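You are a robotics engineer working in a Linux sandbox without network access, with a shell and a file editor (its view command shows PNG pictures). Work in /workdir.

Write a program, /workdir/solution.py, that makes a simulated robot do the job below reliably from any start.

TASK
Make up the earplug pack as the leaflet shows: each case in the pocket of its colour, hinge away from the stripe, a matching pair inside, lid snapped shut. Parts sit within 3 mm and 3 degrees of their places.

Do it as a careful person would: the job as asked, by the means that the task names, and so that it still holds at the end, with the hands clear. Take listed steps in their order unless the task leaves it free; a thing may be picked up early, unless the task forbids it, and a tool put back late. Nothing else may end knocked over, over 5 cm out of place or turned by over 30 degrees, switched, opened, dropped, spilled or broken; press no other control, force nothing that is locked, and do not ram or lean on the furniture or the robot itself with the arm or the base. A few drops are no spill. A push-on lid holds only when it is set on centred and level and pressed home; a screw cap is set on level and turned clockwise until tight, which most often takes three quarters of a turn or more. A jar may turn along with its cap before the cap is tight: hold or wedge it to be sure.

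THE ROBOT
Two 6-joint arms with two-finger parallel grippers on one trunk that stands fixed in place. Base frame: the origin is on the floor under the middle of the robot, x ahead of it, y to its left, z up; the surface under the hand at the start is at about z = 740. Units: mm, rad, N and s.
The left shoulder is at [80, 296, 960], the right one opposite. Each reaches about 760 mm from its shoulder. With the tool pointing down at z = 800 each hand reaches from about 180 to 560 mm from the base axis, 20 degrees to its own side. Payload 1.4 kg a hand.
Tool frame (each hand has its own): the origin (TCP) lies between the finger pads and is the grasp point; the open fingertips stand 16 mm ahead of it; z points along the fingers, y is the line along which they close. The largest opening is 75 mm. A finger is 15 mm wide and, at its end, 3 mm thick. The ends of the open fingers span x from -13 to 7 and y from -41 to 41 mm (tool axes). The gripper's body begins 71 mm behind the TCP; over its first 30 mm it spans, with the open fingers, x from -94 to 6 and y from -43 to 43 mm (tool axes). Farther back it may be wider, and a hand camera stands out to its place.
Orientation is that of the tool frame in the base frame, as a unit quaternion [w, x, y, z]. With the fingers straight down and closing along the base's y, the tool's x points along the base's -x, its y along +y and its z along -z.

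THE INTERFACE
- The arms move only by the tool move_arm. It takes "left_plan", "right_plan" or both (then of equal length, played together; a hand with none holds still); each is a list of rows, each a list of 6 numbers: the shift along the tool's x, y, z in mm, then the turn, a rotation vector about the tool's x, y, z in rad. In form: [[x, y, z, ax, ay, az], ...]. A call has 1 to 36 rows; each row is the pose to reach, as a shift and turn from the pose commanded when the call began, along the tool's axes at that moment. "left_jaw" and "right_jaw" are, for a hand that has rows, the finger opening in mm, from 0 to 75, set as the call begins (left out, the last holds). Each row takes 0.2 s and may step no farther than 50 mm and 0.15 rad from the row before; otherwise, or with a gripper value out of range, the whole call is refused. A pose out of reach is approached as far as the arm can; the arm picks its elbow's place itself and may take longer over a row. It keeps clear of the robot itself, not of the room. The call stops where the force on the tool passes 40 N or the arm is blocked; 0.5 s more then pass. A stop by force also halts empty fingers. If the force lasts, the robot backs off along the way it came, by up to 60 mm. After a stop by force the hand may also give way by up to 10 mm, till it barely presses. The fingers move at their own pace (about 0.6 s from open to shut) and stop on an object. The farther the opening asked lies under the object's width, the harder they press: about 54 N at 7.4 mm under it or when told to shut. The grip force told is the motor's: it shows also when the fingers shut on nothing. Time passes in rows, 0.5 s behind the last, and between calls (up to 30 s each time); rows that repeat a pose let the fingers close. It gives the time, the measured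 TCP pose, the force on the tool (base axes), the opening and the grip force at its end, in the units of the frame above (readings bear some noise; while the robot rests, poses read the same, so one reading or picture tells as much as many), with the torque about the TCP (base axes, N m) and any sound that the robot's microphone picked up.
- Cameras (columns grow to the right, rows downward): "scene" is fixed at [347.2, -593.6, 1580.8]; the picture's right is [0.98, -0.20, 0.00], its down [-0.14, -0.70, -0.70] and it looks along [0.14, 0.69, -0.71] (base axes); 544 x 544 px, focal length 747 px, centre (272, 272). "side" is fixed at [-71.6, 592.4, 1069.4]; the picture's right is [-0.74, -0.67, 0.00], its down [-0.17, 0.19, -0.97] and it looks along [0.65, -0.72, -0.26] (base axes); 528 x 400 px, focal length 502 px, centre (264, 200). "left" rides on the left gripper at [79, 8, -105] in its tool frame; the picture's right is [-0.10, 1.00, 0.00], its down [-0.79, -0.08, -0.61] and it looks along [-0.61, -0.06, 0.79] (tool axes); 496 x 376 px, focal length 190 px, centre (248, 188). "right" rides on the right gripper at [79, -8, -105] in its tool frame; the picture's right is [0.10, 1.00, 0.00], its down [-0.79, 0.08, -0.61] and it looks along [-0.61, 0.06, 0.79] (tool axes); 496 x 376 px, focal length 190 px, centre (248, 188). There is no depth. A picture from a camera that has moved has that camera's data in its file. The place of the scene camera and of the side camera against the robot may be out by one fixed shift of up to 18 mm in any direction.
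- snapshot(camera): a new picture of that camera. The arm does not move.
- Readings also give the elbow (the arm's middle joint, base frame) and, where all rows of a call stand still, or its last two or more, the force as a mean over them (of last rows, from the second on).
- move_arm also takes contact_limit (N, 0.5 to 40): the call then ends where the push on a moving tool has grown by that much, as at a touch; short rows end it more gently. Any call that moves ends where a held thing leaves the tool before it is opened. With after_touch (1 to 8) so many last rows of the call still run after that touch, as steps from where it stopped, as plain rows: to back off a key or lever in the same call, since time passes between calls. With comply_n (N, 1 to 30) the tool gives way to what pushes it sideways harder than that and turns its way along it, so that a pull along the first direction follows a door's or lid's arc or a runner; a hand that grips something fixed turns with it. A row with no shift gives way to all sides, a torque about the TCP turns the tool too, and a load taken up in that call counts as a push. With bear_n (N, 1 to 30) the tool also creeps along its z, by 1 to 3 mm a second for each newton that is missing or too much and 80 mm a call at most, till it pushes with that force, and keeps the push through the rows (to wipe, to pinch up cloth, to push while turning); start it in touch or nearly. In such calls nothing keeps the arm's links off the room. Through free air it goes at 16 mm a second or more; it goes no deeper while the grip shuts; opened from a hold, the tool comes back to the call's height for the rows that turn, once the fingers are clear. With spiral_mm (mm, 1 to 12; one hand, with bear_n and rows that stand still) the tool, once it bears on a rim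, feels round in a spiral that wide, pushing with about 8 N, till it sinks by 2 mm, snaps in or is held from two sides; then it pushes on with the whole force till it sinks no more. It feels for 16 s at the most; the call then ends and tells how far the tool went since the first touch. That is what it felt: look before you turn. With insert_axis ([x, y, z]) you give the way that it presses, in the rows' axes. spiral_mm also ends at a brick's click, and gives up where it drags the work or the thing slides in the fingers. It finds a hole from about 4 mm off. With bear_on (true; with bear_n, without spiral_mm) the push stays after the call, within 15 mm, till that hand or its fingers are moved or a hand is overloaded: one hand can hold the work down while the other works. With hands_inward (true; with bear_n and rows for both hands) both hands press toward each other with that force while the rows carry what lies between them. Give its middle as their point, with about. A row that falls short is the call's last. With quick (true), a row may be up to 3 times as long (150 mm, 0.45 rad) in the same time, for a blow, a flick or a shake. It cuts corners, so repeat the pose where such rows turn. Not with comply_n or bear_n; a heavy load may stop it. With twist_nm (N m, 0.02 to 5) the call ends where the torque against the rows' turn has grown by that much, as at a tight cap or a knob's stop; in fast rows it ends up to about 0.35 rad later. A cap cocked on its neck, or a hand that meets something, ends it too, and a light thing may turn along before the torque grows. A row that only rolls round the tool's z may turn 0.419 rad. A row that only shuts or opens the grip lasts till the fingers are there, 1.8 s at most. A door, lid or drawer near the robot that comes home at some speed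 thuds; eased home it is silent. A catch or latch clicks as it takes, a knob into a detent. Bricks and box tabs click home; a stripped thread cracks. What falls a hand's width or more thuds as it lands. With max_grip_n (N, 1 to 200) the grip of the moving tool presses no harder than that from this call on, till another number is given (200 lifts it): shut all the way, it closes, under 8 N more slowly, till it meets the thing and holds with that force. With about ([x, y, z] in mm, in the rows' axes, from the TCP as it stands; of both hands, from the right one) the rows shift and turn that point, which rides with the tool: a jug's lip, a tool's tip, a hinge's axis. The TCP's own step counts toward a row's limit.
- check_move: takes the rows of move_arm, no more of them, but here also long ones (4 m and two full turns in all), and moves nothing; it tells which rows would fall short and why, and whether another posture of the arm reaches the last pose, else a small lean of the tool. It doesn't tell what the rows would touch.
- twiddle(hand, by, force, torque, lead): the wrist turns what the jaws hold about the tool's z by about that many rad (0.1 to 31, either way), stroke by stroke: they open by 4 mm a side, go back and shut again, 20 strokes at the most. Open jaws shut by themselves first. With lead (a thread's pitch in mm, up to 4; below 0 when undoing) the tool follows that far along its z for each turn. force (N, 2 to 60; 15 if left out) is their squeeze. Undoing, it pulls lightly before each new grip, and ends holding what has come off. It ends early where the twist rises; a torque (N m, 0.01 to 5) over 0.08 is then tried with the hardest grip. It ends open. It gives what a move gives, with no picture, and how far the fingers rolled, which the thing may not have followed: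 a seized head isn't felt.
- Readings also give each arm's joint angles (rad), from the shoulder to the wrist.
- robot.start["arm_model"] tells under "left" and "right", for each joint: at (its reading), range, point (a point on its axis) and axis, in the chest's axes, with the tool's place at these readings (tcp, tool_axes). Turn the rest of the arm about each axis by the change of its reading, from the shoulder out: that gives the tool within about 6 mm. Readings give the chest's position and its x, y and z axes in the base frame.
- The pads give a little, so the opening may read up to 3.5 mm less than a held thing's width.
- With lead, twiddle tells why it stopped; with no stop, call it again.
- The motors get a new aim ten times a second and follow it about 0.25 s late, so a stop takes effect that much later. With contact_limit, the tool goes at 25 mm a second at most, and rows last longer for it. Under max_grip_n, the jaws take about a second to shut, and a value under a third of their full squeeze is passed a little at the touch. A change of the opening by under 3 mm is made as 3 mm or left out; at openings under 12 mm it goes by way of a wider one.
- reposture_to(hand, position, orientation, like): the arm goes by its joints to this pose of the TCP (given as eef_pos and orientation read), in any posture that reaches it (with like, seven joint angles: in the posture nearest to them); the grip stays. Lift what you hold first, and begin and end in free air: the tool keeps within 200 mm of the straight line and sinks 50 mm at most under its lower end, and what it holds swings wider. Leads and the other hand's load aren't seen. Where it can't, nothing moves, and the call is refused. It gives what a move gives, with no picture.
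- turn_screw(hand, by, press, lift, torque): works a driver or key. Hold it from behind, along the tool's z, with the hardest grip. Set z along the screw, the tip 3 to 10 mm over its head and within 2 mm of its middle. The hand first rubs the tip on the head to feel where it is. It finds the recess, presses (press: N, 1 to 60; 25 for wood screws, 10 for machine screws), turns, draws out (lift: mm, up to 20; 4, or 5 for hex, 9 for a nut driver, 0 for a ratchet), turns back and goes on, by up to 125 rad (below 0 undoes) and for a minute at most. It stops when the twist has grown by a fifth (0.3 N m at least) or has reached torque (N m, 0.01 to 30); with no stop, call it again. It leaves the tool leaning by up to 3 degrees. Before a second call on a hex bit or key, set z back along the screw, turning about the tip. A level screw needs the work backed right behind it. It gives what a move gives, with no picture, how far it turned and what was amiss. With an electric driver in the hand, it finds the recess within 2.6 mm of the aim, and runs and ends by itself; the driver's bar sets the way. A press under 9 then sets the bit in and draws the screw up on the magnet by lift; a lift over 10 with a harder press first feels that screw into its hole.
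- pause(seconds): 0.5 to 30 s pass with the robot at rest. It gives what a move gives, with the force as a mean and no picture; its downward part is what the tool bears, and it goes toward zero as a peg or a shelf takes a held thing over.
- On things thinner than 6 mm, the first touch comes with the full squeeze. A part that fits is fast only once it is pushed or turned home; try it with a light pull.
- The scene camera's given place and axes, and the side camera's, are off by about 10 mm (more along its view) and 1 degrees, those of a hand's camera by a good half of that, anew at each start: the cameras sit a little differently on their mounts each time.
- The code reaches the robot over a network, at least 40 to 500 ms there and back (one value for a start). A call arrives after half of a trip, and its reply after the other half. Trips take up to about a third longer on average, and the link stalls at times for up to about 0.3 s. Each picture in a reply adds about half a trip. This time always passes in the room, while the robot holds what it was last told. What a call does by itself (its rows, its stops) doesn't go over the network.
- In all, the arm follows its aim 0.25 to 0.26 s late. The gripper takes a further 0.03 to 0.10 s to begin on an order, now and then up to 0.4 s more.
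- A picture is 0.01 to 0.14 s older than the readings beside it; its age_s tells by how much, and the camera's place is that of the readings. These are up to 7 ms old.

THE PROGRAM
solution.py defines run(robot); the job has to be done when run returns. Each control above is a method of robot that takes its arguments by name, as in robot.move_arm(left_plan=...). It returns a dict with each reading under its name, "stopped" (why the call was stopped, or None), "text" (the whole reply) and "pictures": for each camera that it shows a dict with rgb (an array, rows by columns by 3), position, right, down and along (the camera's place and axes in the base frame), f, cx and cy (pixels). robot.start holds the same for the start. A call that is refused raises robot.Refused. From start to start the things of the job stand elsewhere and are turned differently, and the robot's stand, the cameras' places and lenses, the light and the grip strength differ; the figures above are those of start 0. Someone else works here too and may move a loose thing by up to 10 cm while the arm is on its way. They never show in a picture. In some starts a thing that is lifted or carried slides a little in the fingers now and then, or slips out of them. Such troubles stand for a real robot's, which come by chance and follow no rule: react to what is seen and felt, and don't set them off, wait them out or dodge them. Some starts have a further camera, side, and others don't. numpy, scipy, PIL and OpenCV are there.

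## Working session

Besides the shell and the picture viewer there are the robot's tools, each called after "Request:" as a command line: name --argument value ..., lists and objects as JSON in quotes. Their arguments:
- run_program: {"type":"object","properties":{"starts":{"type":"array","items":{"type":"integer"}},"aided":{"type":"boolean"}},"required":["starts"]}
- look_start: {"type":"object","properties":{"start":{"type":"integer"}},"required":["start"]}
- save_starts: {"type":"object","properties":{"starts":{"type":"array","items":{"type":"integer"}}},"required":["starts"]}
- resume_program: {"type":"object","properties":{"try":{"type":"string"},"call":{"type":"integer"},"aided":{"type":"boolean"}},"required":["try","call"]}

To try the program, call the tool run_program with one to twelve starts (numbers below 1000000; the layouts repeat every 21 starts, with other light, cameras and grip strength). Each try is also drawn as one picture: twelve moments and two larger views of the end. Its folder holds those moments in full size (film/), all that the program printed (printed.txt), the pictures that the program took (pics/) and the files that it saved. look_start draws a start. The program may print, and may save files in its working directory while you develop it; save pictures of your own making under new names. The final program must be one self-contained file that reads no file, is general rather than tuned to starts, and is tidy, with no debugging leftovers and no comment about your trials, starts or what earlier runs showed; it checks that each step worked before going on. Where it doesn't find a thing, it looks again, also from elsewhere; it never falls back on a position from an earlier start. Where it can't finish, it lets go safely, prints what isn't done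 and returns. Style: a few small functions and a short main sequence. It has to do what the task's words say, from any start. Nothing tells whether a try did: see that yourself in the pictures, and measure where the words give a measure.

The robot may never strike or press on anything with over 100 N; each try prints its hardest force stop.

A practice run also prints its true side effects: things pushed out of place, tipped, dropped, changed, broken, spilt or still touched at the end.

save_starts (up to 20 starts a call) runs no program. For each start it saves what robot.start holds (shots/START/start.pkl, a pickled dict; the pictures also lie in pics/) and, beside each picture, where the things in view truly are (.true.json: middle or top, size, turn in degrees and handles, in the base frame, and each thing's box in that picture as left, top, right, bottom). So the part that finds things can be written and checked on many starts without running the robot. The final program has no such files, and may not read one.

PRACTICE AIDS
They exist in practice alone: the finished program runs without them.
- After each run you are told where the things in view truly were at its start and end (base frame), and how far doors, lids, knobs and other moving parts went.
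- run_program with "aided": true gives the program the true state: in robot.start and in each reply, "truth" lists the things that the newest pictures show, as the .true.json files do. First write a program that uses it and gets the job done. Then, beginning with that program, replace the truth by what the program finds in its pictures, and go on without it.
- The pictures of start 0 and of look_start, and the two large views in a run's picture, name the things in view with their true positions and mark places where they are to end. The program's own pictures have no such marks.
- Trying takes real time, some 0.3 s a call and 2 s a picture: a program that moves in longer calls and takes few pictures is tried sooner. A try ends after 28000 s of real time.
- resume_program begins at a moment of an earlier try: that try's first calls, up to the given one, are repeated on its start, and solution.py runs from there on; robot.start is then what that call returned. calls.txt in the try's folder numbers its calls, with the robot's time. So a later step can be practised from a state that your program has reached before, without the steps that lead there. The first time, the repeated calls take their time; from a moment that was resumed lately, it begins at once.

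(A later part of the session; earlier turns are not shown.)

View /workdir/start0/pics/000_scene.png

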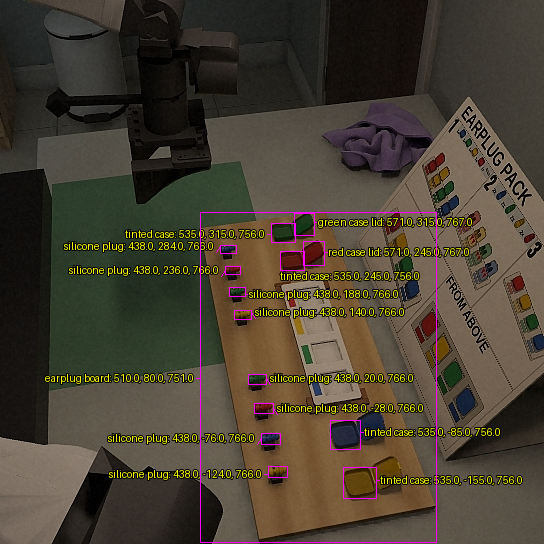

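```bash
cd /workdir && ls runs/048_start2001 runs/048_start2001/film | head -40; cat t67.py; python t67.py 052 | tail -60
```

```text
runs/048_start2001:
calls.txt
film
film.png
pics
printed.txt
solution.py

runs/048_start2001/film:
00_0s.png
01_43s.png
02_70s.png
03_107s.png
04_158s.png
05_201s.png
06_287s.png
07_360s.png
08_500s.png
09_684s.png
10_761s.png
11_849s.png
"""state of every case at: release (fill), and the end; and the lid's pieces"""
from show import *
import re
def snap(T,B):
    out={}
    for u in T or []:
        if u['name']=='pack tray': out['tray']=np.r_[np.subtract(u['centre'],B)[:2]-[30,0],u['yaw']+90]
    for c in [u for u in T or [] if u['name']=='tinted case']:
        cb=np.array(c['centre'])-B
        if abs(cb[0]-35)>4 or abs(cb[1])>90: continue
        k=3-int(round((cb[1]+82.5)/55));o=np.array([35,POCKET_YS[k]])
        ps=sorted(([*(np.subtract(u['centre'],B)[:2]-o),(u['yaw']+180)%180-90,u['tilt']] for u in T if u['name']=='silicone plug' and np.abs(np.subtract(u['centre'],c['centre'])[:2]).max()<15 and u['centre'][2]-c['centre'][2]<4.5),key=lambda p:-p[1])
        out['c',k]=np.r_[cb[:2]-o,c['yaw']+90]
        if len(ps)==2: out[k]=np.array(ps,float)
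    return out
def course(run):
    L=load(run);B=[np.array(u['centre']) for d in L for u in d.get('truth') or [] if u['name']=='earplug board'][0]
    return [(d.get('look') or d['n'],d.get('peek'),snap(d['truth'],B),d['tips']) for d in L if 'look' in d or 'peek' in d]
def marks(run):
    n=0;o=[]
    for l in open(f'runs/{run}/log.txt'):
        m=re.match(r' *(\d+) ',l)
        if m: n=int(m.group(1))
        if l[0].isupper(): o.append((n,l.split()))
    return o
def runs(pres): return [f.split('/')[-2] for p in pres for f in sorted(glob.glob(f'runs/{p}*/log.pkl'))]
fmt=lambda P:' '.join('(%2d %4.1f %2d%s)'%(p[0],p[1],p[2],' r%d'%p[3] if p[3]>5 else '') for p in P)
if __name__=='__main__':
  A=[];Z=[]
  for run in runs(sys.argv[1:]):
    C=course(run);M=marks(run);first=[n for n,w in M if w[0]=='PLAN_LID'][0];ok=True
    for k in range(4):
        n0=[n for n,w in M if w[0]=='LET_GO' and w[2:4]==[COLOURS[k],'pair']][-1]
        tp=[t for n,_,s,t in C if n<=n0][-1];h=[s for n,_,s,t in C if n<=n0][-1]
        a=[s for n,_,s,t in C if n>n0 and k in s][0];b=[s for n,_,s,t in C if n<=first and k in s][-1];e=[s for n,_,s,t in C if k in s][-1]
        err=np.hypot(e[k][:,0]-e['c',k][0],e[k][:,1]-e['c',k][1]-[6.75,-6.75]);bad=(err>3)|(np.abs(e[k][:,2])>3.4);ok&=not bad.any()
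        A.append([a[k],b[k],e[k]]);Z.append([a['c',k],b['c',k],e['c',k]])
        print(run[-4:],k,'z%.1f r%4.1f'%(tp[2,3],np.degrees(tp[2,1])),fmt(a[k]),'|',fmt(b[k]) if (a[k]!=b[k]).any() else '=','|',fmt(e[k]),'c',a['c',k][:2],e['c',k][:2],'BAD' if bad.any() else '')
  A=np.array(A);Z=np.array(Z)
  for i,t in enumerate(('release','before lids','end')): print(t,'x %.1f±%.1f'%(A[:,i,:,0].mean(),A[:,i,:,0].std()),'y',A[:,i,:,1].mean(0),A[:,i,:,1].std(0),'yaw %.1f±%.1f'%(A[:,i,:,2].mean(),A[:,i,:,2].std()),'rolled',(A[:,i,:,3]>20).sum(),'case',Z[:,i].mean(0),Z[:,i].std(0))
1107 0 z16.7 r 0.0 (-1  6.5 -2 r45) (-2 -4.5  0) | = | ( 0  5.5 -1 r45) (-2 -10.5  0 r45) c [0.  0.5] [ 0.  -1.5] BAD
1107 1 z15.9 r-0.7 (-2  5.5 -1) ( 0 -5.5  0) | = | (-1  4.5  1) ( 0 -7.5  4) c [-1.  -0.5] [ 0.  -1.5] BAD
1107 2 z16.3 r 0.3 ( 0  7.5 -1) (-1 -4.5 -1) | = | (-1  6.5  1) (-2 -10.5  0 r45) c [ 0.  -0.5] [-1.  -1.5] 
1107 3 z16.6 r 0.2 (-3  7.5 -1) (-1 -4.5  0) | = | (-3  6.5  5) (-1 -10.5  0 r45) c [-1.  -0.5] [-2.  -1.5] BAD
1108 0 z16.8 r-0.0 (-2  6.5  1) ( 1 -7.5  1) | = | ( 0  6.5  1) ( 2 -7.5  1) c [-1.   0.5] [0.  0.5] 
1108 1 z16.6 r 0.1 (-1  6.5 -1) ( 0 -4.5 -1) | = | ( 1  6.5  2) ( 2 -5.5  2) c [-2.   1.5] [0.  0.5] 
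1108 2 z16.4 r 0.1 ( 0  7.5 -1) (-1 -3.5 -1) | = | (-1  7.5  2) (-3 -8.5 -1 r45) c [0.  0.5] [-1.   1.5] BAD
1108 3 z16.8 r-0.0 (-1  6.5 -1) (-2 -4.5 -1) | = | ( 0  6.5 -1) (-1 -4.5 -1) c [-1.   1.5] [0.  1.5] 
1109 0 z16.4 r 0.3 (-2  6.5  0) (-1 -4.5 -1) | = | (-2  5.5  1) ( 0 -10.5  0 r45) c [0.  0.5] [ 0.  -0.5] BAD
1109 1 z16.8 r 0.2 (-4  8.5  1) (-2 -4.5  2) | = | (-3  7.5  2) (-1 -5.5  3) c [-1.   0.5] [0.  0.5] BAD
1109 2 z16.9 r 0.1 (-2  6.5 -1) (-2 -4.5 -2) | = | (-2  6.5 -1) (-2 -5.5 -1) c [-2.   0.5] [-2.  -0.5] 
1109 3 z16.6 r-0.1 (-2  6.5 -1) (-2 -5.5 -1) | = | (-2  6.5  1) (-2 -9.5  0 r45) c [-1.  -0.5] [-1.   0.5] BAD
1110 0 z17.2 r-0.0 ( 1  5.5 -1) ( 1 -5.5 -1) | = | ( 0  6.5 -1) ( 0 -5.5  0) c [ 0.  -0.5] [-1.  -0.5] 
1110 1 z16.2 r 0.3 ( 0  7.5  1) ( 1 -4.5  1) | = | (-1  7.5  0) ( 0 -5.5  2) c [0.  0.5] [-1.   0.5] 
1110 2 z16.7 r 0.0 ( 1  6.5  0) ( 2 -5.5  0) | = | (-2  6.5  2) (-1 -6.5  4) c [1.  0.5] [-2.   0.5] BAD
1110 3 z16.2 r 0.2 ( 3  7.5 -1) ( 1 -4.5 -1) | = | ( 1  6.5 -1) (-1 -5.5  3) c [ 0.  -0.5] [-2.  -0.5] BAD
1111 0 z15.4 r 0.5 (-1  7.5 -1) (-1 -3.5 -1) | (-1  7.5  0) (-1 -8.5  0 r45) | (-1  2.5  1 r45) (-1 -9.5  1 r45) c [-1.   0.5] [-1.   0.5] BAD
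1111 1 z16.6 r 0.6 (-1  6.5 -4) (-2 -5.5 -2) | (-1  7.5 -4) (-2 -5.5 -1) | ( 0  5.5 -1) (-1 -6.5  0) c [-2.   1.5] [-1.   0.5] 
1111 2 z17.2 r 0.1 (-1  7.5 -1) (-2 -4.5 -2) | = | (-1  5.5 -1) (-2 -6.5 -1) c [-2.   1.5] [-2.   0.5] 
1111 3 z16.6 r-0.3 (-1  7.5 -1 r45) (-1 -4.5 -1) | = | ( 0  7.5  1 r45) ( 0 -4.5  2) c [-2.   0.5] [0.  1.5] 
1112 0 z16.6 r 0.2 ( 0  6.5 -1) ( 0 -4.5 -2) | = | ( 2  6.5 -1) ( 1 -5.5 -2) c [-2.   0.5] [0.  0.5] 
1112 1 z15.4 r 0.3 (-1  7.5 -1) (-2 -4.5 -1) | = | ( 0  6.5  1) ( 0 -9.5  0 r45) c [-2.  -0.5] [ 0.  -0.5] 
1112 2 z16.6 r-0.3 (-1  6.5 -1) (-2 -5.5 -1) | = | (-3  6.5 -1) (-3 -4.5 -1) c [0.  0.5] [-2.   0.5] 
1112 3 z16.5 r-0.2 (-2  6.5  0) (-2 -10.5  0 r45) | = | (-2  6.5  4) (-1 -9.5  0 r45) c [ 0.  -0.5] [0.  0.5] BAD
1113 0 z16.1 r 0.2 ( 0  6.5 -1) ( 1 -4.5 -1) | = | ( 1  6.5  0) ( 2 -5.5  0) c [-1.   0.5] [ 0.  -0.5] 
1113 1 z16.2 r 0.1 (-1  6.5 -1) ( 1 -5.5 -2) | = | (-1  5.5 -2) ( 1 -5.5 -2) c [-1.   0.5] [-1.  -0.5] 
1113 2 z16.5 r 0.2 ( 0  6.5 -1) ( 0 -5.5 -1) | = | (-1  5.5  2) (-1 -9.5  0 r31) c [0.  0.5] [-1.   0.5] BAD
1113 3 z17.2 r 0.4 ( 0  6.5 -1) (-1 -4.5 -2) | = | (-1  6.5 -1) (-1 -4.5 -2) c [-1.   0.5] [-1.   0.5] 
1114 0 z16.1 r 0.0 ( 0  8.5  7) ( 2 -4.5  3) | = | (-1  7.5  8) ( 1 -5.5  5) c [0.  0.5] [-1.   0.5] BAD
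1114 1 z15.4 r 0.0 ( 0  6.5 -1) ( 1 -4.5 -1) | = | (-1  6.5 -1) ( 1 -9.5  0 r45) c [-1.  -0.5] [-1.   0.5] BAD
1114 2 z16.8 r-0.1 ( 0  7.5 -1) (-1 -4.5 -1) | = | ( 0  7.5  0) (-1 -8.5  0 r45) c [0.  0.5] [0.  1.5] BAD
1114 3 z15.6 r-0.2 ( 1  6.5 -1) ( 0 -5.5 -1) | = | ( 1  7.5 -1) ( 1 -4.5 -1) c [0.  0.5] [1.  1.5] 
1115 0 z16.3 r-0.0 ( 0  7.5 -1) ( 1 -4.5 -1) | ( 1  7.5 -1) ( 2 -4.5  0) | ( 0  6.5 -1) ( 1 -5.5  1) c [-1.   0.5] [-1.  -0.5] 
Traceback (most recent call last):
  File "/workdir/t67.py", line 33, in <module>
    n0=[n for n,w in M if w[0]=='LET_GO' and w[2:4]==[COLOURS[k],'pair']][-1]
       ~~~~~~~~~~~~~~~~~~~~~~~~~~~~~~~~~~~~~~~~~~~~~~~~~~~~~~~~~~~~~~~~~~^^^^
IndexError: list index out of range
```

Request:
run_program --starts '[1119,1120,1121,1122,1123,1124,1125,1126,1127,1128,1129,1130]' --aided true

```text
start 1119: the program ran to its end; ended at 770 s after 460 calls; force stops 0; side effects: none; picture: runs/055_start1119/film.png
truly, at the start (base frame, mm): tinted case middle [535.0, 195.0, 756.0], turned -90.0 degrees; silicone plug middle [438.0, -78.0, 766.0], turned -90.0 degrees; silicone plug middle [438.0, 186.0, 766.0], turned -90.0 degrees; tinted case middle [535.0, -205.0, 756.0], turned -90.0 degrees; silicone plug middle [438.0, 90.0, 766.0], turned -90.0 degrees; silicone plug middle [438.0, -174.0, 766.0], turned -90.0 degrees; tinted case middle [535.0, 265.0, 756.0], turned -90.0 degrees; silicone plug middle [438.0, 138.0, 766.0], turned -90.0 degrees; silicone plug middle [438.0, -30.0, 766.0], turned -90.0 degrees; tinted case middle [535.0, -135.0, 756.0], turned -90.0 degrees; silicone plug middle [438.0, -126.0, 766.0], turned -90.0 degrees; silicone plug middle [438.0, 234.0, 766.0], turned -90.0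 degrees; yellow pyjama top middle [480.0, -616.0, 769.0], its own corners (two of the hem, then the upper outer ends) [[417.0, -598.0, 742.0], [446.0, -686.0, 742.0], [477.0, -713.0, 741.0], [437.0, -533.0, 741.0]], the middle of its top edge [580.0, -633.0, 747.0], 20% lying open; green case lid middle [571.0, 265.0, 767.0], turned to 146.3 degrees (shut 0.0, open 170.0); yellow case lid middle [571.0, -205.0, 767.0], turned to 146.3 degrees (shut 0.0, open 170.0); folded pyjama top middle [667.0, -505.0, 782.0], turned 89.0 degrees
truly, at the end (base frame, mm): tinted case middle [545.0, 113.0, 760.0], turned -90.0 degrees; silicone plug middle [545.0, 107.0, 763.0], turned -89.0 degrees; silicone plug middle [546.0, 119.0, 763.0], turned -90.0 degrees; tinted case middle [545.0, 58.0, 760.0], turned -90.0 degrees; silicone plug middle [544.0, 65.0, 763.0], turned -89.0 degrees; silicone plug middle [547.0, 49.0, 763.0], turned -90.0 degrees; tinted case middle [544.0, 4.0, 760.0], turned -90.0 degrees; silicone plug middle [544.0, 10.0, 763.0], turned -91.0 degrees; silicone plug middle [543.0, -2.0, 763.0], turned -91.0 degrees; tinted case middle [545.0, -51.0, 760.0], turned -90.0 degrees; silicone plug middle [545.0, -57.0, 763.0], turned -87.0 degrees; silicone plug middle [544.0, -45.0, 763.0], turned -87.0 degrees; red case lid middle [545.0, 113.0, 770.0], turned to -0.0 degrees (shut 0.0, open 170.0); yellow pyjama top middle [480.0, -616.0, 769.0], its own corners (two of the hem, then the upper outer ends) [[417.0, -598.0, 742.0], [446.0, -686.0, 742.0], [477.0, -713.0, 741.0], [437.0, -533.0, 741.0]], the middle of its top edge [580.0, -633.0, 747.0], 20% lying open; blue case lid middle [544.0, -51.0, 770.0], turned to -0.0 degrees (shut 0.0, open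 170.0); folded pyjama top middle [667.0, -505.0, 782.0], turned 89.0 degrees
truly, parts that move: green case lid turns from 0 (shut) to 170 (open) degrees: 146.3 at the start, -0 to 147.3 on the way, -0 at the end; yellow case lid turns from 0 (shut) to 170 (open) degrees: 146.3 at the start, -0 to 148 on the way, -0 at the end; blue case lid turns from 0 (shut) to 170 (open) degrees: 146.3 at the start, -0 to 147.5 on the way, -0 at the end; red case lid turns from 0 (shut) to 170 (open) degrees: 146.3 at the start, -0 to 147.3 on the way, -0 at the end
The red case is done.
The yellow case is done.
The green case is done.
The blue case is done.

start 1120: the program ran to its end; ended at 877 s after 501 calls; force stops 0; side effects: none; picture: runs/055_start1120/film.png
truly, at the start (base frame, mm): tinted case middle [535.0, 195.0, 756.0], turned -90.0 degrees; silicone plug middle [438.0, -78.0, 766.0], turned -90.0 degrees; silicone plug middle [438.0, 186.0, 766.0], turned -90.0 degrees; tinted case middle [535.0, -205.0, 756.0], turned -90.0 degrees; silicone plug middle [438.0, 90.0, 766.0], turned -90.0 degrees; silicone plug middle [438.0, -174.0, 766.0], turned -90.0 degrees; tinted case middle [535.0, 265.0, 756.0], turned -90.0 degrees; silicone plug middle [438.0, 138.0, 766.0], turned -90.0 degrees; silicone plug middle [438.0, -30.0, 766.0], turned -90.0 degrees; tinted case middle [535.0, -135.0, 756.0], turned -90.0 degrees; silicone plug middle [438.0, -126.0, 766.0], turned -90.0 degrees; silicone plug middle [438.0, 234.0, 766.0], turned -90.0 degrees; earplug board middle [510.0, 30.0, 751.0], turned -90.0 degrees; yellow pyjama top middle [479.0, -617.0, 769.0], its own corners (two of the hem, then the upper outer ends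) [[417.0, -598.0, 742.0], [446.0, -686.0, 742.0], [476.0, -713.0, 741.0], [438.0, -533.0, 741.0]], the middle of its top edge [580.0, -636.0, 742.0], 21% lying open; pack tray middle [540.0, 30.0, 755.0], turned -90.0 degrees; red case lid middle [571.0, 195.0, 767.0], turned to 146.3 degrees (shut 0.0, open 170.0)
truly, at the end (base frame, mm): tinted case middle [545.0, 112.0, 760.0], turned -90.0 degrees; silicone plug middle [544.0, 102.0, 763.0], turned -90.0 degrees; silicone plug middle [545.0, 118.0, 763.0], turned -89.0 degrees; tinted case middle [544.0, 57.0, 760.0], turned -90.0 degrees; silicone plug middle [542.0, 64.0, 763.0], turned -88.0 degrees; silicone plug middle [543.0, 48.0, 763.0], turned -90.0 degrees; tinted case middle [544.0, 2.0, 760.0], turned -90.0 degrees; silicone plug middle [544.0, 8.0, 763.0], turned -88.0 degrees; silicone plug middle [544.0, -8.0, 763.0], turned -91.0 degrees; tinted case middle [544.0, -53.0, 760.0], turned -90.0 degrees; silicone plug middle [544.0, -61.0, 763.0], turned -88.0 degrees; silicone plug middle [543.0, -47.0, 763.0], turned -87.0 degrees; red case lid middle [545.0, 112.0, 770.0], turned to -0.0 degrees (shut 0.0, open 170.0); yellow pyjama top middle [479.0, -617.0, 769.0], its own corners (two of the hem, then the upper outer ends) [[417.0, -598.0, 742.0], [446.0, -686.0, 742.0], [476.0, -713.0, 741.0], [438.0, -533.0, 741.0]], the middle of its top edge [580.0, -636.0, 742.0], 21% lying open; folded pyjama top middle [648.0, -489.0, 782.0], turned 75.0 degrees; yellow case lid middle [543.0, 57.0, 770.0], turned to -0.0 degrees (shut 0.0, open 170.0)
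truly, parts that move: red case lid turns from 0 (shut) to 170 (open) degrees: 146.3 at the start, -0 to 147.1 on the way, -0 at the end; yellow case lid turns from 0 (shut) to 170 (open) degrees: 146.3 at the start, -0 to 147.3 on the way, -0 at the end; blue case lid turns from 0 (shut) to 170 (open) degrees: 146.3 at the start, -0 to 147.5 on the way, -0 at the end; green case lid turns from 0 (shut) to 170 (open) degrees: 146.3 at the start, -0 to 147.4 on the way, -0 at the end
The red case is done.
The yellow case is done.
The green case is done.
The blue case is done.

start 1121: the program ran to its end; ended at 833 s after 509 calls; force stops 0; side effects: none; picture: runs/055_start1121/film.png
truly, at the start (base frame, mm): tinted case middle [535.0, 195.0, 756.0], turned -90.0 degrees; silicone plug middle [438.0, -78.0, 766.0], turned -90.0 degrees; silicone plug middle [438.0, 186.0, 766.0], turned -90.0 degrees; tinted case middle [535.0, -205.0, 756.0], turned -90.0 degrees; silicone plug middle [438.0, 90.0, 766.0], turned -90.0 degrees; silicone plug middle [438.0, -174.0, 766.0], turned -90.0 degrees; tinted case middle [535.0, 265.0, 756.0], turned -90.0 degrees; silicone plug middle [438.0, 138.0, 766.0], turned -90.0 degrees; silicone plug middle [438.0, -30.0, 766.0], turned -90.0 degrees; tinted case middle [535.0, -135.0, 756.0], turned -90.0 degrees; silicone plug middle [438.0, -126.0, 766.0], turned -90.0 degrees; silicone plug middle [438.0, 234.0, 766.0], turned -90.0 degrees; blue case lid middle [571.0, -135.0, 767.0], turned to 146.3 degrees (shut 0.0, open 170.0); yellow case lid middle [571.0, -205.0, 767.0], turned to 146.3 degrees (shut 0.0, open 170.0); earplug board middle [510.0, 30.0, 751.0], turned -90.0 degrees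; pack tray middle [540.0, 30.0, 755.0], turned -90.0 degrees
truly, at the end (base frame, mm): tinted case middle [544.0, 113.0, 760.0], turned -90.0 degrees; silicone plug middle [542.0, 107.0, 763.0], turned -88.0 degrees; silicone plug middle [544.0, 120.0, 763.0], turned -91.0 degrees; tinted case middle [544.0, 57.0, 760.0], turned -90.0 degrees; silicone plug middle [544.0, 63.0, 763.0], turned -90.0 degrees; silicone plug middle [545.0, 52.0, 763.0], turned -90.0 degrees; tinted case middle [545.0, 3.0, 760.0], turned -90.0 degrees; silicone plug middle [545.0, 11.0, 763.0], turned -93.0 degrees; silicone plug middle [544.0, -2.0, 763.0], turned -92.0 degrees; tinted case middle [544.0, -51.0, 760.0], turned -90.0 degrees; silicone plug middle [545.0, -58.0, 763.0], turned -86.0 degrees; silicone plug middle [544.0, -45.0, 763.0], turned -90.0 degrees; red case lid middle [544.0, 113.0, 770.0], turned to -0.0 degrees (shut 0.0, open 170.0); yellow pyjama top middle [479.0, -616.0, 769.0], its own corners (two of the hem, then the upper outer ends) [[417.0, -598.0, 742.0], [445.0, -686.0, 742.0], [476.0, -713.0, 741.0], [436.0, -533.0, 741.0]], the middle of its top edge [580.0, -639.0, 753.0], 21% lying open; yellow case lid middle [544.0, 57.0, 770.0], turned to -0.0 degrees (shut 0.0, open 170.0); earplug board middle [510.0, 30.0, 751.0], turned -90.0 degrees
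truly, parts that move: blue case lid turns from 0 (shut) to 170 (open) degrees: 146.3 at the start, -0 to 147.5 on the way, -0 at the end; yellow case lid turns from 0 (shut) to 170 (open) degrees: 146.3 at the start, -0 to 147.3 on the way, -0 at the end; red case lid turns from 0 (shut) to 170 (open) degrees: 146.3 at the start, -0 to 147.2 on the way, -0 at the end; green case lid turns from 0 (shut) to 170 (open) degrees: 146.3 at the start, -0 to 147.6 on the way, -0 at the end
The red case is done.
The yellow case is done.
The green case is done.
The blue case is done.

start 1122: the program ran to its end; ended at 761 s after 477 calls; force stops 0; side effects: none; picture: runs/055_start1122/film.png
truly, at the start (base frame, mm): tinted case middle [535.0, 195.0, 756.0], turned -90.0 degrees; silicone plug middle [438.0, -78.0, 766.0], turned -90.0 degrees; silicone plug middle [438.0, 186.0, 766.0], turned -90.0 degrees; tinted case middle [535.0, -205.0, 756.0], turned -90.0 degrees; silicone plug middle [438.0, 90.0, 766.0], turned -90.0 degrees; silicone plug middle [438.0, -174.0, 766.0], turned -90.0 degrees; tinted case middle [535.0, 265.0, 756.0], turned -90.0 degrees; silicone plug middle [438.0, 138.0, 766.0], turned -90.0 degrees; silicone plug middle [438.0, -30.0, 766.0], turned -90.0 degrees; tinted case middle [535.0, -135.0, 756.0], turned -90.0 degrees; silicone plug middle [438.0, -126.0, 766.0], turned -90.0 degrees; silicone plug middle [438.0, 234.0, 766.0], turned -90.0 degrees; yellow pyjama top middle [479.0, -616.0, 768.0], its own corners (two of the hem, then the upper outer ends) [[417.0, -598.0, 742.0], [446.0, -686.0, 742.0], [476.0, -713.0, 741.0], [437.0, -532.0, 741.0]], the middle of its top edge [579.0, -639.0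, 754.0], 20% lying open; green case lid middle [571.0, 265.0, 767.0], turned to 146.3 degrees (shut 0.0, open 170.0)
truly, at the end (base frame, mm): tinted case middle [544.0, 112.0, 760.0], turned -90.0 degrees; silicone plug middle [544.0, 103.0, 763.0], turned -90.0 degrees; silicone plug middle [544.0, 118.0, 763.0], turned -88.0 degrees; tinted case middle [545.0, 58.0, 760.0], turned -90.0 degrees; silicone plug middle [544.0, 64.0, 763.0], turned -91.0 degrees; silicone plug middle [544.0, 53.0, 763.0], turned -91.0 degrees; tinted case middle [543.0, 3.0, 760.0], turned -90.0 degrees; silicone plug middle [545.0, 9.0, 763.0], turned -88.0 degrees; silicone plug middle [543.0, -6.0, 763.0], turned -89.0 degrees; tinted case middle [545.0, -52.0, 760.0], turned -90.0 degrees; silicone plug middle [546.0, -57.0, 763.0], turned -88.0 degrees; silicone plug middle [545.0, -45.0, 763.0], turned -87.0 degrees; red case lid middle [544.0, 112.0, 770.0], turned to -0.0 degrees (shut 0.0, open 170.0); yellow pyjama top middle [479.0, -616.0, 768.0], its own corners (two of the hem, then the upper outer ends) [[417.0, -598.0, 742.0], [446.0, -686.0, 742.0], [476.0, -713.0, 741.0], [437.0, -532.0, 741.0]], the middle of its top edge [579.0, -639.0, 754.0], 20% lying open; yellow case lid middle [545.0, 58.0, 770.0], turned to -0.0 degrees (shut 0.0, open 170.0); earplug board middle [510.0, 30.0, 751.0], turned -90.0 degrees
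truly, parts that move: green case lid turns from 0 (shut) to 170 (open) degrees: 146.3 at the start, -0 to 147.4 on the way, -0 at the end; yellow case lid turns from 0 (shut) to 170 (open) degrees: 146.3 at the start, -0 to 147.2 on the way, -0 at the end; blue case lid turns from 0 (shut) to 170 (open) degrees: 146.3 at the start, -0 to 147.4 on the way, -0 at the end; red case lid turns from 0 (shut) to 170 (open) degrees: 146.3 at the start, -0 to 147.2 on the way, -0 at the end
The red case is done.
The yellow case is done.
The green case is done.
The blue case is done.

start 1123: the program ran to its end; ended at 793 s after 491 calls; force stops 0; side effects: none; picture: runs/055_start1123/film.png
truly, at the start (base frame, mm): tinted case middle [535.0, 145.0, 756.0], turned -90.0 degrees; silicone plug middle [438.0, -128.0, 766.0], turned -90.0 degrees; silicone plug middle [438.0, 136.0, 766.0], turned -90.0 degrees; tinted case middle [535.0, -255.0, 756.0], turned -90.0 degrees; silicone plug middle [438.0, 40.0, 766.0], turned -90.0 degrees; silicone plug middle [438.0, -224.0, 766.0], turned -90.0 degrees; tinted case middle [535.0, 215.0, 756.0], turned -90.0 degrees; silicone plug middle [438.0, 88.0, 766.0], turned -90.0 degrees; silicone plug middle [438.0, -80.0, 766.0], turned -90.0 degrees; tinted case middle [535.0, -185.0, 756.0], turned -90.0 degrees; silicone plug middle [438.0, -176.0, 766.0], turned -90.0 degrees; silicone plug middle [438.0, 184.0, 766.0], turned -90.0 degrees; blue case lid middle [571.0, -185.0, 767.0], turned to 146.3 degrees (shut 0.0, open 170.0); yellow case lid middle [571.0, -255.0, 767.0], turned to 146.3 degrees (shut 0.0, open 170.0); earplug board middle [510.0, -20.0, 751.0], turned -90.0 degrees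; red case lid middle [571.0, 145.0, 767.0], turned to 146.3 degrees (shut 0.0, open 170.0)
truly, at the end (base frame, mm): tinted case middle [545.0, 62.0, 760.0], turned -90.0 degrees; silicone plug middle [545.0, 52.0, 763.0], turned -90.0 degrees; silicone plug middle [547.0, 68.0, 763.0], turned -89.0 degrees; tinted case middle [545.0, 6.0, 760.0], turned -90.0 degrees; silicone plug middle [544.0, 13.0, 763.0], turned -89.0 degrees; silicone plug middle [544.0, -3.0, 763.0], turned -90.0 degrees; tinted case middle [544.0, -49.0, 760.0], turned -90.0 degrees; silicone plug middle [545.0, -42.0, 763.0], turned -90.0 degrees; silicone plug middle [543.0, -53.0, 763.0], turned -90.0 degrees; tinted case middle [545.0, -103.0, 760.0], turned -90.0 degrees; silicone plug middle [543.0, -113.0, 763.0], turned -90.0 degrees; silicone plug middle [544.0, -96.0, 763.0], turned -89.0 degrees; blue case lid middle [545.0, -103.0, 770.0], turned to -0.0 degrees (shut 0.0, open 170.0); red case lid middle [545.0, 62.0, 770.0], turned to -0.0 degrees (shut 0.0, open 170.0); green case lid middle [543.0, -49.0, 770.0], turned to -0.0 degrees (shut 0.0, open 170.0); earplug board middle [510.0, -20.0, 751.0], turned -90.0 degrees
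truly, parts that move: blue case lid turns from 0 (shut) to 170 (open) degrees: 146.3 at the start, -0 to 147.4 on the way, -0 at the end; yellow case lid turns from 0 (shut) to 170 (open) degrees: 146.3 at the start, -0 to 147.3 on the way, -0 at the end; red case lid turns from 0 (shut) to 170 (open) degrees: 146.3 at the start, -0 to 147.5 on the way, -0 at the end; green case lid turns from 0 (shut) to 170 (open) degrees: 146.3 at the start, -0 to 147.4 on the way, -0 at the end
The red case is done.
The yellow case is done.
The green case is done.
The blue case is done.

start 1124: the program ran to its end; ended at 926 s after 516 calls; force stops 0; side effects: none; picture: runs/055_start1124/film.png
truly, at the start (base frame, mm): tinted case middle [535.0, 195.0, 756.0], turned -90.0 degrees; silicone plug middle [438.0, -78.0, 766.0], turned -90.0 degrees; silicone plug middle [438.0, 186.0, 766.0], turned -90.0 degrees; tinted case middle [535.0, -205.0, 756.0], turned -90.0 degrees; silicone plug middle [438.0, 90.0, 766.0], turned -90.0 degrees; silicone plug middle [438.0, -174.0, 766.0], turned -90.0 degrees; tinted case middle [535.0, 265.0, 756.0], turned -90.0 degrees; silicone plug middle [438.0, 138.0, 766.0], turned -90.0 degrees; silicone plug middle [438.0, -30.0, 766.0], turned -90.0 degrees; tinted case middle [535.0, -135.0, 756.0], turned -90.0 degrees; silicone plug middle [438.0, -126.0, 766.0], turned -90.0 degrees; silicone plug middle [438.0, 234.0, 766.0], turned -90.0 degrees; blue case lid middle [571.0, -135.0, 767.0], turned to 146.3 degrees (shut 0.0, open 170.0); earplug board middle [510.0, 30.0, 751.0], turned -90.0 degrees; yellow case lid middle [571.0, -205.0, 767.0], turned to 146.3 degrees (shut 0.0, open 170.0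); pack tray middle [540.0, 30.0, 755.0], turned -90.0 degrees
truly, at the end (base frame, mm): tinted case middle [545.0, 112.0, 760.0], turned -90.0 degrees; silicone plug middle [545.0, 102.0, 763.0], turned -90.0 degrees; silicone plug middle [546.0, 118.0, 763.0], turned -89.0 degrees; tinted case middle [544.0, 57.0, 760.0], turned -90.0 degrees; silicone plug middle [544.0, 63.0, 763.0], turned -88.0 degrees; silicone plug middle [543.0, 48.0, 763.0], turned -90.0 degrees; tinted case middle [543.0, 3.0, 760.0], turned -90.0 degrees; silicone plug middle [544.0, 8.0, 763.0], turned -87.0 degrees; silicone plug middle [543.0, -7.0, 763.0], turned -90.0 degrees; tinted case middle [544.0, -53.0, 760.0], turned -90.0 degrees; silicone plug middle [542.0, -59.0, 763.0], turned -88.0 degrees; silicone plug middle [543.0, -46.0, 763.0], turned -91.0 degrees; red case lid middle [544.0, 112.0, 770.0], turned to -0.0 degrees (shut 0.0, open 170.0); yellow pyjama top middle [479.0, -615.0, 769.0], its own corners (two of the hem, then the upper outer ends) [[417.0, -598.0, 742.0], [446.0, -686.0, 742.0], [477.0, -713.0, 741.0], [436.0, -533.0, 741.0]], the middle of its top edge [579.0, -637.0, 753.0], 21% lying open; blue case lid middle [544.0, -53.0, 770.0], turned to -0.0 degrees (shut 0.0, open 170.0); yellow case lid middle [544.0, 57.0, 770.0], turned to -0.0 degrees (shut 0.0, open 170.0)
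truly, parts that move: blue case lid turns from 0 (shut) to 170 (open) degrees: 146.3 at the start, -0 to 147.7 on the way, -0 at the end; yellow case lid turns from 0 (shut) to 170 (open) degrees: 146.3 at the start, -0 to 147.4 on the way, -0 at the end; green case lid turns from 0 (shut) to 170 (open) degrees: 146.3 at the start, -0 to 147.5 on the way, -0 at the end; red case lid turns from 0 (shut) to 170 (open) degrees: 146.3 at the start, -0 to 147.3 on the way, -0 at the end
The red case is done.
The yellow case is done.
The green case is done.
The blue case is done.

start 1125: the program ran to its end; ended at 1061 s after 561 calls; force stops 0; side effects: none; picture: runs/055_start1125/film.png
truly, at the start (base frame, mm): tinted case middle [535.0, 195.0, 756.0], turned -90.0 degrees; silicone plug middle [438.0, -78.0, 766.0], turned -90.0 degrees; silicone plug middle [438.0, 186.0, 766.0], turned -90.0 degrees; tinted case middle [535.0, -205.0, 756.0], turned -90.0 degrees; silicone plug middle [438.0, 90.0, 766.0], turned -90.0 degrees; silicone plug middle [438.0, -174.0, 766.0], turned -90.0 degrees; tinted case middle [535.0, 265.0, 756.0], turned -90.0 degrees; silicone plug middle [438.0, 138.0, 766.0], turned -90.0 degrees; silicone plug middle [438.0, -30.0, 766.0], turned -90.0 degrees; tinted case middle [535.0, -135.0, 756.0], turned -90.0 degrees; silicone plug middle [438.0, -126.0, 766.0], turned -90.0 degrees; silicone plug middle [438.0, 234.0, 766.0], turned -90.0 degrees; yellow pyjama top middle [480.0, -616.0, 768.0], its own corners (two of the hem, then the upper outer ends) [[417.0, -598.0, 742.0], [446.0, -685.0, 742.0], [476.0, -712.0, 741.0], [436.0, -534.0, 741.0]], the middle of its top edge [580.0, -637.0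, 742.0], 20% lying open; earplug board middle [510.0, 30.0, 751.0], turned -90.0 degrees; red case lid middle [571.0, 195.0, 767.0], turned to 146.3 degrees (shut 0.0, open 170.0); pack tray middle [540.0, 30.0, 755.0], turned -90.0 degrees
truly, at the end (base frame, mm): tinted case middle [543.0, 113.0, 760.0], turned -90.0 degrees; silicone plug middle [543.0, 107.0, 763.0], turned -89.0 degrees; silicone plug middle [543.0, 119.0, 763.0], turned -89.0 degrees; tinted case middle [545.0, 57.0, 760.0], turned -90.0 degrees; silicone plug middle [546.0, 63.0, 763.0], turned -88.0 degrees; silicone plug middle [546.0, 47.0, 763.0], turned -89.0 degrees; tinted case middle [543.0, 3.0, 760.0], turned -90.0 degrees; silicone plug middle [544.0, 9.0, 763.0], turned -90.0 degrees; silicone plug middle [544.0, -6.0, 763.0], turned -90.0 degrees; tinted case middle [544.0, -52.0, 760.0], turned -90.0 degrees; silicone plug middle [543.0, -57.0, 763.0], turned -91.0 degrees; silicone plug middle [543.0, -46.0, 763.0], turned -90.0 degrees; red case lid middle [543.0, 113.0, 770.0], turned to -0.0 degrees (shut 0.0, open 170.0); yellow pyjama top middle [480.0, -616.0, 768.0], its own corners (two of the hem, then the upper outer ends) [[417.0, -598.0, 742.0], [446.0, -685.0, 742.0], [476.0, -712.0, 741.0], [436.0, -534.0, 741.0]], the middle of its top edge [580.0, -637.0, 742.0], 20% lying open; yellow case lid middle [545.0, 57.0, 770.0], turned to -0.0 degrees (shut 0.0, open 170.0); earplug board middle [510.0, 30.0, 751.0], turned -90.0 degrees
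truly, parts that move: red case lid turns from 0 (shut) to 170 (open) degrees: 146.3 at the start, -0 to 147.4 on the way, -0 at the end; yellow case lid turns from 0 (shut) to 170 (open) degrees: 146.3 at the start, -0 to 147.5 on the way, -0 at the end; blue case lid turns from 0 (shut) to 170 (open) degrees: 146.3 at the start, -0 to 147.6 on the way, -0 at the end; green case lid turns from 0 (shut) to 170 (open) degrees: 146.3 at the start, -0 to 148.4 on the way, -0 at the end
The red case is done.
The yellow case is done.
The green case is done.
The blue case is done.

start 1126: the program ran to its end; ended at 900 s after 598 calls; force stops 0; side effects: none; picture: runs/055_start1126/film.png
truly, at the start (base frame, mm): tinted case middle [535.0, 195.0, 756.0], turned -90.0 degrees; silicone plug middle [438.0, -78.0, 766.0], turned -90.0 degrees; silicone plug middle [438.0, 186.0, 766.0], turned -90.0 degrees; tinted case middle [535.0, -205.0, 756.0], turned -90.0 degrees; silicone plug middle [438.0, 90.0, 766.0], turned -90.0 degrees; silicone plug middle [438.0, -174.0, 766.0], turned -90.0 degrees; tinted case middle [535.0, 265.0, 756.0], turned -90.0 degrees; silicone plug middle [438.0, 138.0, 766.0], turned -90.0 degrees; silicone plug middle [438.0, -30.0, 766.0], turned -90.0 degrees; tinted case middle [535.0, -135.0, 756.0], turned -90.0 degrees; silicone plug middle [438.0, -126.0, 766.0], turned -90.0 degrees; silicone plug middle [438.0, 234.0, 766.0], turned -90.0 degrees; red case lid middle [571.0, 195.0, 767.0], turned to 146.3 degrees (shut 0.0, open 170.0); green case lid middle [571.0, 265.0, 767.0], turned to 146.3 degrees (shut 0.0, open 170.0); earplug board middle [510.0, 30.0, 751.0], turned -90.0 degrees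; pack tray middle [540.0, 30.0, 755.0], turned -90.0 degrees
truly, at the end (base frame, mm): tinted case middle [545.0, 112.0, 760.0], turned -90.0 degrees; silicone plug middle [547.0, 107.0, 763.0], turned -90.0 degrees; silicone plug middle [545.0, 118.0, 763.0], turned -90.0 degrees; tinted case middle [544.0, 57.0, 760.0], turned -90.0 degrees; silicone plug middle [545.0, 63.0, 763.0], turned -91.0 degrees; silicone plug middle [546.0, 52.0, 763.0], turned -91.0 degrees; tinted case middle [543.0, 2.0, 760.0], turned -90.0 degrees; silicone plug middle [543.0, 9.0, 763.0], turned -89.0 degrees; silicone plug middle [542.0, -3.0, 763.0], turned -89.0 degrees; tinted case middle [544.0, -52.0, 760.0], turned -90.0 degrees; silicone plug middle [545.0, -62.0, 763.0], turned -90.0 degrees; silicone plug middle [546.0, -46.0, 763.0], turned -87.0 degrees; red case lid middle [544.0, 112.0, 770.0], turned to -0.0 degrees (shut 0.0, open 170.0); yellow pyjama top middle [480.0, -616.0, 768.0], its own corners (two of the hem, then the upper outer ends) [[417.0, -598.0, 742.0], [446.0, -685.0, 742.0], [476.0, -712.0, 741.0], [436.0, -534.0, 741.0]], the middle of its top edge [580.0, -637.0, 742.0], 20% lying open; yellow case lid middle [544.0, 57.0, 770.0], turned to -0.0 degrees (shut 0.0, open 170.0); earplug board middle [510.0, 30.0, 751.0], turned -90.0 degrees
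truly, parts that move: red case lid turns from 0 (shut) to 170 (open) degrees: 146.3 at the start, -0 to 147.3 on the way, -0 at the end; green case lid turns from 0 (shut) to 170 (open) degrees: 146.3 at the start, -0 to 147.6 on the way, -0 at the end; yellow case lid turns from 0 (shut) to 170 (open) degrees: 146.3 at the start, -0 to 147.3 on the way, -0 at the end; blue case lid turns from 0 (shut) to 170 (open) degrees: 146.3 at the start, -0 to 147.6 on the way, -0 at the end
The red case is done.
The yellow case is done.
The green case is done.
The blue case is done.

start 1127: the program ran to its end; ended at 905 s after 513 calls; force stops 0; side effects: none; picture: runs/055_start1127/film.png
truly, at the start (base frame, mm): tinted case middle [535.0, 195.0, 756.0], turned -90.0 degrees; silicone plug middle [438.0, -78.0, 766.0], turned -90.0 degrees; silicone plug middle [438.0, 186.0, 766.0], turned -90.0 degrees; tinted case middle [535.0, -205.0, 756.0], turned -90.0 degrees; silicone plug middle [438.0, 90.0, 766.0], turned -90.0 degrees; silicone plug middle [438.0, -174.0, 766.0], turned -90.0 degrees; tinted case middle [535.0, 265.0, 756.0], turned -90.0 degrees; silicone plug middle [438.0, 138.0, 766.0], turned -90.0 degrees; silicone plug middle [438.0, -30.0, 766.0], turned -90.0 degrees; tinted case middle [535.0, -135.0, 756.0], turned -90.0 degrees; silicone plug middle [438.0, -126.0, 766.0], turned -90.0 degrees; silicone plug middle [438.0, 234.0, 766.0], turned -90.0 degrees; blue case lid middle [571.0, -135.0, 767.0], turned to 146.3 degrees (shut 0.0, open 170.0); earplug board middle [510.0, 30.0, 751.0], turned -90.0 degrees; yellow case lid middle [571.0, -205.0, 767.0], turned to 146.3 degrees (shut 0.0, open 170.0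); pack tray middle [540.0, 30.0, 755.0], turned -90.0 degrees
truly, at the end (base frame, mm): tinted case middle [545.0, 112.0, 760.0], turned -90.0 degrees; silicone plug middle [545.0, 102.0, 763.0], turned -90.0 degrees; silicone plug middle [545.0, 118.0, 763.0], turned -90.0 degrees; tinted case middle [545.0, 58.0, 760.0], turned -90.0 degrees; silicone plug middle [544.0, 65.0, 763.0], turned -88.0 degrees; silicone plug middle [544.0, 53.0, 763.0], turned -88.0 degrees; tinted case middle [544.0, 4.0, 760.0], turned -90.0 degrees; silicone plug middle [543.0, 10.0, 763.0], turned -92.0 degrees; silicone plug middle [544.0, -3.0, 763.0], turned -87.0 degrees; tinted case middle [546.0, -51.0, 760.0], turned -90.0 degrees; silicone plug middle [547.0, -61.0, 763.0], turned -90.0 degrees; silicone plug middle [547.0, -46.0, 763.0], turned -86.0 degrees; red case lid middle [545.0, 112.0, 770.0], turned to -0.0 degrees (shut 0.0, open 170.0); yellow pyjama top middle [480.0, -616.0, 768.0], its own corners (two of the hem, then the upper outer ends) [[417.0, -598.0, 742.0], [446.0, -685.0, 742.0], [476.0, -712.0, 741.0], [436.0, -534.0, 741.0]], the middle of its top edge [580.0, -637.0, 742.0], 20% lying open; yellow case lid middle [545.0, 58.0, 770.0], turned to -0.0 degrees (shut 0.0, open 170.0); blue case lid middle [546.0, -51.0, 770.0], turned to -0.0 degrees (shut 0.0, open 170.0)
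truly, parts that move: blue case lid turns from 0 (shut) to 170 (open) degrees: 146.3 at the start, -0 to 147.5 on the way, -0 at the end; yellow case lid turns from 0 (shut) to 170 (open) degrees: 146.3 at the start, -0 to 149.1 on the way, -0 at the end; red case lid turns from 0 (shut) to 170 (open) degrees: 146.3 at the start, -0 to 147.4 on the way, -0 at the end; green case lid turns from 0 (shut) to 170 (open) degrees: 146.3 at the start, -0 to 147.4 on the way, -0 at the end
The red case is done.
The yellow case is done.
The green case is done.
The blue case is done.

start 1128: the program ran to its end; ended at 773 s after 524 calls; force stops 0; side effects: none; picture: runs/055_start1128/film.png
truly, at the start (base frame, mm): tinted case middle [535.0, 245.0, 756.0], turned -90.0 degrees; silicone plug middle [438.0, -28.0, 766.0], turned -90.0 degrees; silicone plug middle [438.0, 236.0, 766.0], turned -90.0 degrees; tinted case middle [535.0, -155.0, 756.0], turned -90.0 degrees; silicone plug middle [438.0, 140.0, 766.0], turned -90.0 degrees; silicone plug middle [438.0, -124.0, 766.0], turned -90.0 degrees; tinted case middle [535.0, 315.0, 756.0], turned -90.0 degrees; silicone plug middle [438.0, 188.0, 766.0], turned -90.0 degrees; silicone plug middle [438.0, 20.0, 766.0], turned -90.0 degrees; tinted case middle [535.0, -85.0, 756.0], turned -90.0 degrees; silicone plug middle [438.0, -76.0, 766.0], turned -90.0 degrees; silicone plug middle [438.0, 284.0, 766.0], turned -90.0 degrees; earplug board middle [510.0, 80.0, 751.0], turned -90.0 degrees; red case lid middle [571.0, 245.0, 767.0], turned to 146.3 degrees (shut 0.0, open 170.0); yellow pyjama top middle [480.0, -566.0, 768.0], its own corners (two of the hem, then the upper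 outer ends) [[417.0, -548.0, 742.0], [446.0, -635.0, 742.0], [476.0, -662.0, 741.0], [436.0, -484.0, 741.0]], the middle of its top edge [580.0, -587.0, 742.0], 20% lying open; pack tray middle [540.0, 80.0, 755.0], turned -90.0 degrees
truly, at the end (base frame, mm): tinted case middle [545.0, 162.0, 760.0], turned -90.0 degrees; silicone plug middle [546.0, 152.0, 763.0], turned -90.0 degrees; silicone plug middle [545.0, 169.0, 763.0], turned -89.0 degrees; tinted case middle [545.0, 107.0, 760.0], turned -90.0 degrees; silicone plug middle [546.0, 114.0, 763.0], turned -91.0 degrees; silicone plug middle [546.0, 102.0, 763.0], turned -91.0 degrees; tinted case middle [545.0, 52.0, 760.0], turned -90.0 degrees; silicone plug middle [545.0, 58.0, 763.0], turned -87.0 degrees; silicone plug middle [545.0, 43.0, 763.0], turned -91.0 degrees; tinted case middle [543.0, -3.0, 760.0], turned -90.0 degrees; silicone plug middle [543.0, -13.0, 763.0], turned -91.0 degrees; silicone plug middle [544.0, 5.0, 763.0], turned -87.0 degrees; red case lid middle [545.0, 162.0, 770.0], turned to -0.0 degrees (shut 0.0, open 170.0); yellow pyjama top middle [480.0, -566.0, 768.0], its own corners (two of the hem, then the upper outer ends) [[417.0, -548.0, 742.0], [446.0, -635.0, 742.0], [476.0, -662.0, 741.0], [436.0, -484.0, 741.0]], the middle of its top edge [580.0, -587.0, 742.0], 20% lying open; yellow case lid middle [545.0, 107.0, 770.0], turned to -0.0 degrees (shut 0.0, open 170.0); earplug board middle [510.0, 80.0, 751.0], turned -90.0 degrees
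truly, parts that move: red case lid turns from 0 (shut) to 170 (open) degrees: 146.3 at the start, -0 to 147.1 on the way, -0 at the end; green case lid turns from 0 (shut) to 170 (open) degrees: 146.3 at the start, -0 to 147.5 on the way, -0 at the end; yellow case lid turns from 0 (shut) to 170 (open) degrees: 146.3 at the start, -0 to 147.4 on the way, -0 at the end; blue case lid turns from 0 (shut) to 170 (open) degrees: 146.3 at the start, -0 to 147.5 on the way, -0 at the end
The red case is done.
The yellow case is done.
The green case is done.
The blue case is done.

start 1129: the program ran to its end; ended at 848 s after 500 calls; force stops 0; side effects: none; picture: runs/055_start1129/film.png
truly, at the start (base frame, mm): tinted case middle [535.0, 195.0, 756.0], turned -90.0 degrees; silicone plug middle [438.0, -78.0, 766.0], turned -90.0 degrees; silicone plug middle [438.0, 186.0, 766.0], turned -90.0 degrees; tinted case middle [535.0, -205.0, 756.0], turned -90.0 degrees; silicone plug middle [438.0, 90.0, 766.0], turned -90.0 degrees; silicone plug middle [438.0, -174.0, 766.0], turned -90.0 degrees; tinted case middle [535.0, 265.0, 756.0], turned -90.0 degrees; silicone plug middle [438.0, 138.0, 766.0], turned -90.0 degrees; silicone plug middle [438.0, -30.0, 766.0], turned -90.0 degrees; tinted case middle [535.0, -135.0, 756.0], turned -90.0 degrees; silicone plug middle [438.0, -126.0, 766.0], turned -90.0 degrees; silicone plug middle [438.0, 234.0, 766.0], turned -90.0 degrees; red case lid middle [571.0, 195.0, 767.0], turned to 146.3 degrees (shut 0.0, open 170.0); green case lid middle [571.0, 265.0, 767.0], turned to 146.3 degrees (shut 0.0, open 170.0); earplug board middle [510.0, 30.0, 751.0], turned -90.0 degrees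; pack tray middle [540.0, 30.0, 755.0], turned -90.0 degrees
truly, at the end (base frame, mm): tinted case middle [545.0, 112.0, 760.0], turned -90.0 degrees; silicone plug middle [544.0, 103.0, 763.0], turned -91.0 degrees; silicone plug middle [545.0, 119.0, 763.0], turned -89.0 degrees; tinted case middle [544.0, 57.0, 760.0], turned -90.0 degrees; silicone plug middle [545.0, 65.0, 763.0], turned -91.0 degrees; silicone plug middle [546.0, 53.0, 763.0], turned -89.0 degrees; tinted case middle [543.0, 4.0, 760.0], turned -90.0 degrees; silicone plug middle [544.0, 10.0, 763.0], turned -91.0 degrees; silicone plug middle [541.0, -1.0, 763.0], turned -92.0 degrees; tinted case middle [544.0, -53.0, 760.0], turned -90.0 degrees; silicone plug middle [543.0, -57.0, 763.0], turned -90.0 degrees; silicone plug middle [543.0, -45.0, 763.0], turned -90.0 degrees; yellow pyjama top middle [480.0, -616.0, 768.0], its own corners (two of the hem, then the upper outer ends) [[417.0, -598.0, 742.0], [446.0, -685.0, 742.0], [476.0, -712.0, 741.0], [436.0, -534.0, 741.0]], the middle of its top edge [580.0, -637.0, 742.0], 20% lying open; red case lid middle [545.0, 112.0, 770.0], turned to -0.0 degrees (shut 0.0, open 170.0); folded pyjama top middle [673.0, -431.0, 782.0], turned 76.0 degrees; folded pyjama top middle [666.0, -428.0, 761.0], turned 75.0 degrees
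truly, parts that move: red case lid turns from 0 (shut) to 170 (open) degrees: 146.3 at the start, -0 to 147.1 on the way, -0 at the end; green case lid turns from 0 (shut) to 170 (open) degrees: 146.3 at the start, -0 to 147.8 on the way, -0 at the end; yellow case lid turns from 0 (shut) to 170 (open) degrees: 146.3 at the start, -0 to 147.3 on the way, -0 at the end; blue case lid turns from 0 (shut) to 170 (open) degrees: 146.3 at the start, -0 to 147.6 on the way, -0 at the end
The red case is done.
The yellow case is done.
The green case is done.
The blue case is done.

start 1130: the program ran to its end; ended at 839 s after 569 calls; force stops 0; side effects: none; picture: runs/055_start1130/film.png
truly, at the start (base frame, mm): tinted case middle [535.0, 195.0, 756.0], turned -90.0 degrees; silicone plug middle [438.0, -78.0, 766.0], turned -90.0 degrees; silicone plug middle [438.0, 186.0, 766.0], turned -90.0 degrees; tinted case middle [535.0, -205.0, 756.0], turned -90.0 degrees; silicone plug middle [438.0, 90.0, 766.0], turned -90.0 degrees; silicone plug middle [438.0, -174.0, 766.0], turned -90.0 degrees; tinted case middle [535.0, 265.0, 756.0], turned -90.0 degrees; silicone plug middle [438.0, 138.0, 766.0], turned -90.0 degrees; silicone plug middle [438.0, -30.0, 766.0], turned -90.0 degrees; tinted case middle [535.0, -135.0, 756.0], turned -90.0 degrees; silicone plug middle [438.0, -126.0, 766.0], turned -90.0 degrees; silicone plug middle [438.0, 234.0, 766.0], turned -90.0 degrees; blue case lid middle [571.0, -135.0, 767.0], turned to 146.3 degrees (shut 0.0, open 170.0); earplug board middle [510.0, 30.0, 751.0], turned -90.0 degrees; yellow case lid middle [571.0, -205.0, 767.0], turned to 146.3 degrees (shut 0.0, open 170.0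); pack tray middle [540.0, 30.0, 755.0], turned -90.0 degrees
truly, at the end (base frame, mm): tinted case middle [545.0, 113.0, 760.0], turned -90.0 degrees; silicone plug middle [544.0, 106.0, 763.0], turned -87.0 degrees; silicone plug middle [544.0, 119.0, 763.0], turned -91.0 degrees; tinted case middle [544.0, 58.0, 760.0], turned -90.0 degrees; silicone plug middle [544.0, 66.0, 763.0], turned -88.0 degrees; silicone plug middle [543.0, 48.0, 763.0], turned -88.0 degrees; tinted case middle [543.0, 4.0, 760.0], turned -90.0 degrees; silicone plug middle [543.0, 10.0, 763.0], turned -89.0 degrees; silicone plug middle [542.0, -5.0, 763.0], turned -90.0 degrees; tinted case middle [544.0, -51.0, 760.0], turned -90.0 degrees; silicone plug middle [544.0, -56.0, 763.0], turned -90.0 degrees; silicone plug middle [544.0, -44.0, 763.0], turned -90.0 degrees; red case lid middle [545.0, 113.0, 770.0], turned to -0.0 degrees (shut 0.0, open 170.0); folded pyjama top middle [648.0, -450.0, 782.0], turned 72.0 degrees; yellow pyjama top middle [480.0, -616.0, 768.0], its own corners (two of the hem, then the upper outer ends) [[417.0, -598.0, 742.0], [446.0, -686.0, 742.0], [476.0, -713.0, 741.0], [437.0, -532.0, 741.0]], the middle of its top edge [581.0, -636.0, 742.0], 21% lying open; yellow case lid middle [543.0, 58.0, 770.0], turned to -0.0 degrees (shut 0.0, open 170.0)
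truly, parts that move: blue case lid turns from 0 (shut) to 170 (open) degrees: 146.3 at the start, -0 to 147.6 on the way, -0 at the end; yellow case lid turns from 0 (shut) to 170 (open) degrees: 146.3 at the start, -0 to 147.6 on the way, -0 at the end; red case lid turns from 0 (shut) to 170 (open) degrees: 146.3 at the start, -0 to 147.8 on the way, -0 at the end; green case lid turns from 0 (shut) to 170 (open) degrees: 146.3 at the start, -0 to 147.9 on the way, -0 at the end
The red case is done.
The yellow case is done.
The green case is done.
The blue case is done.
```

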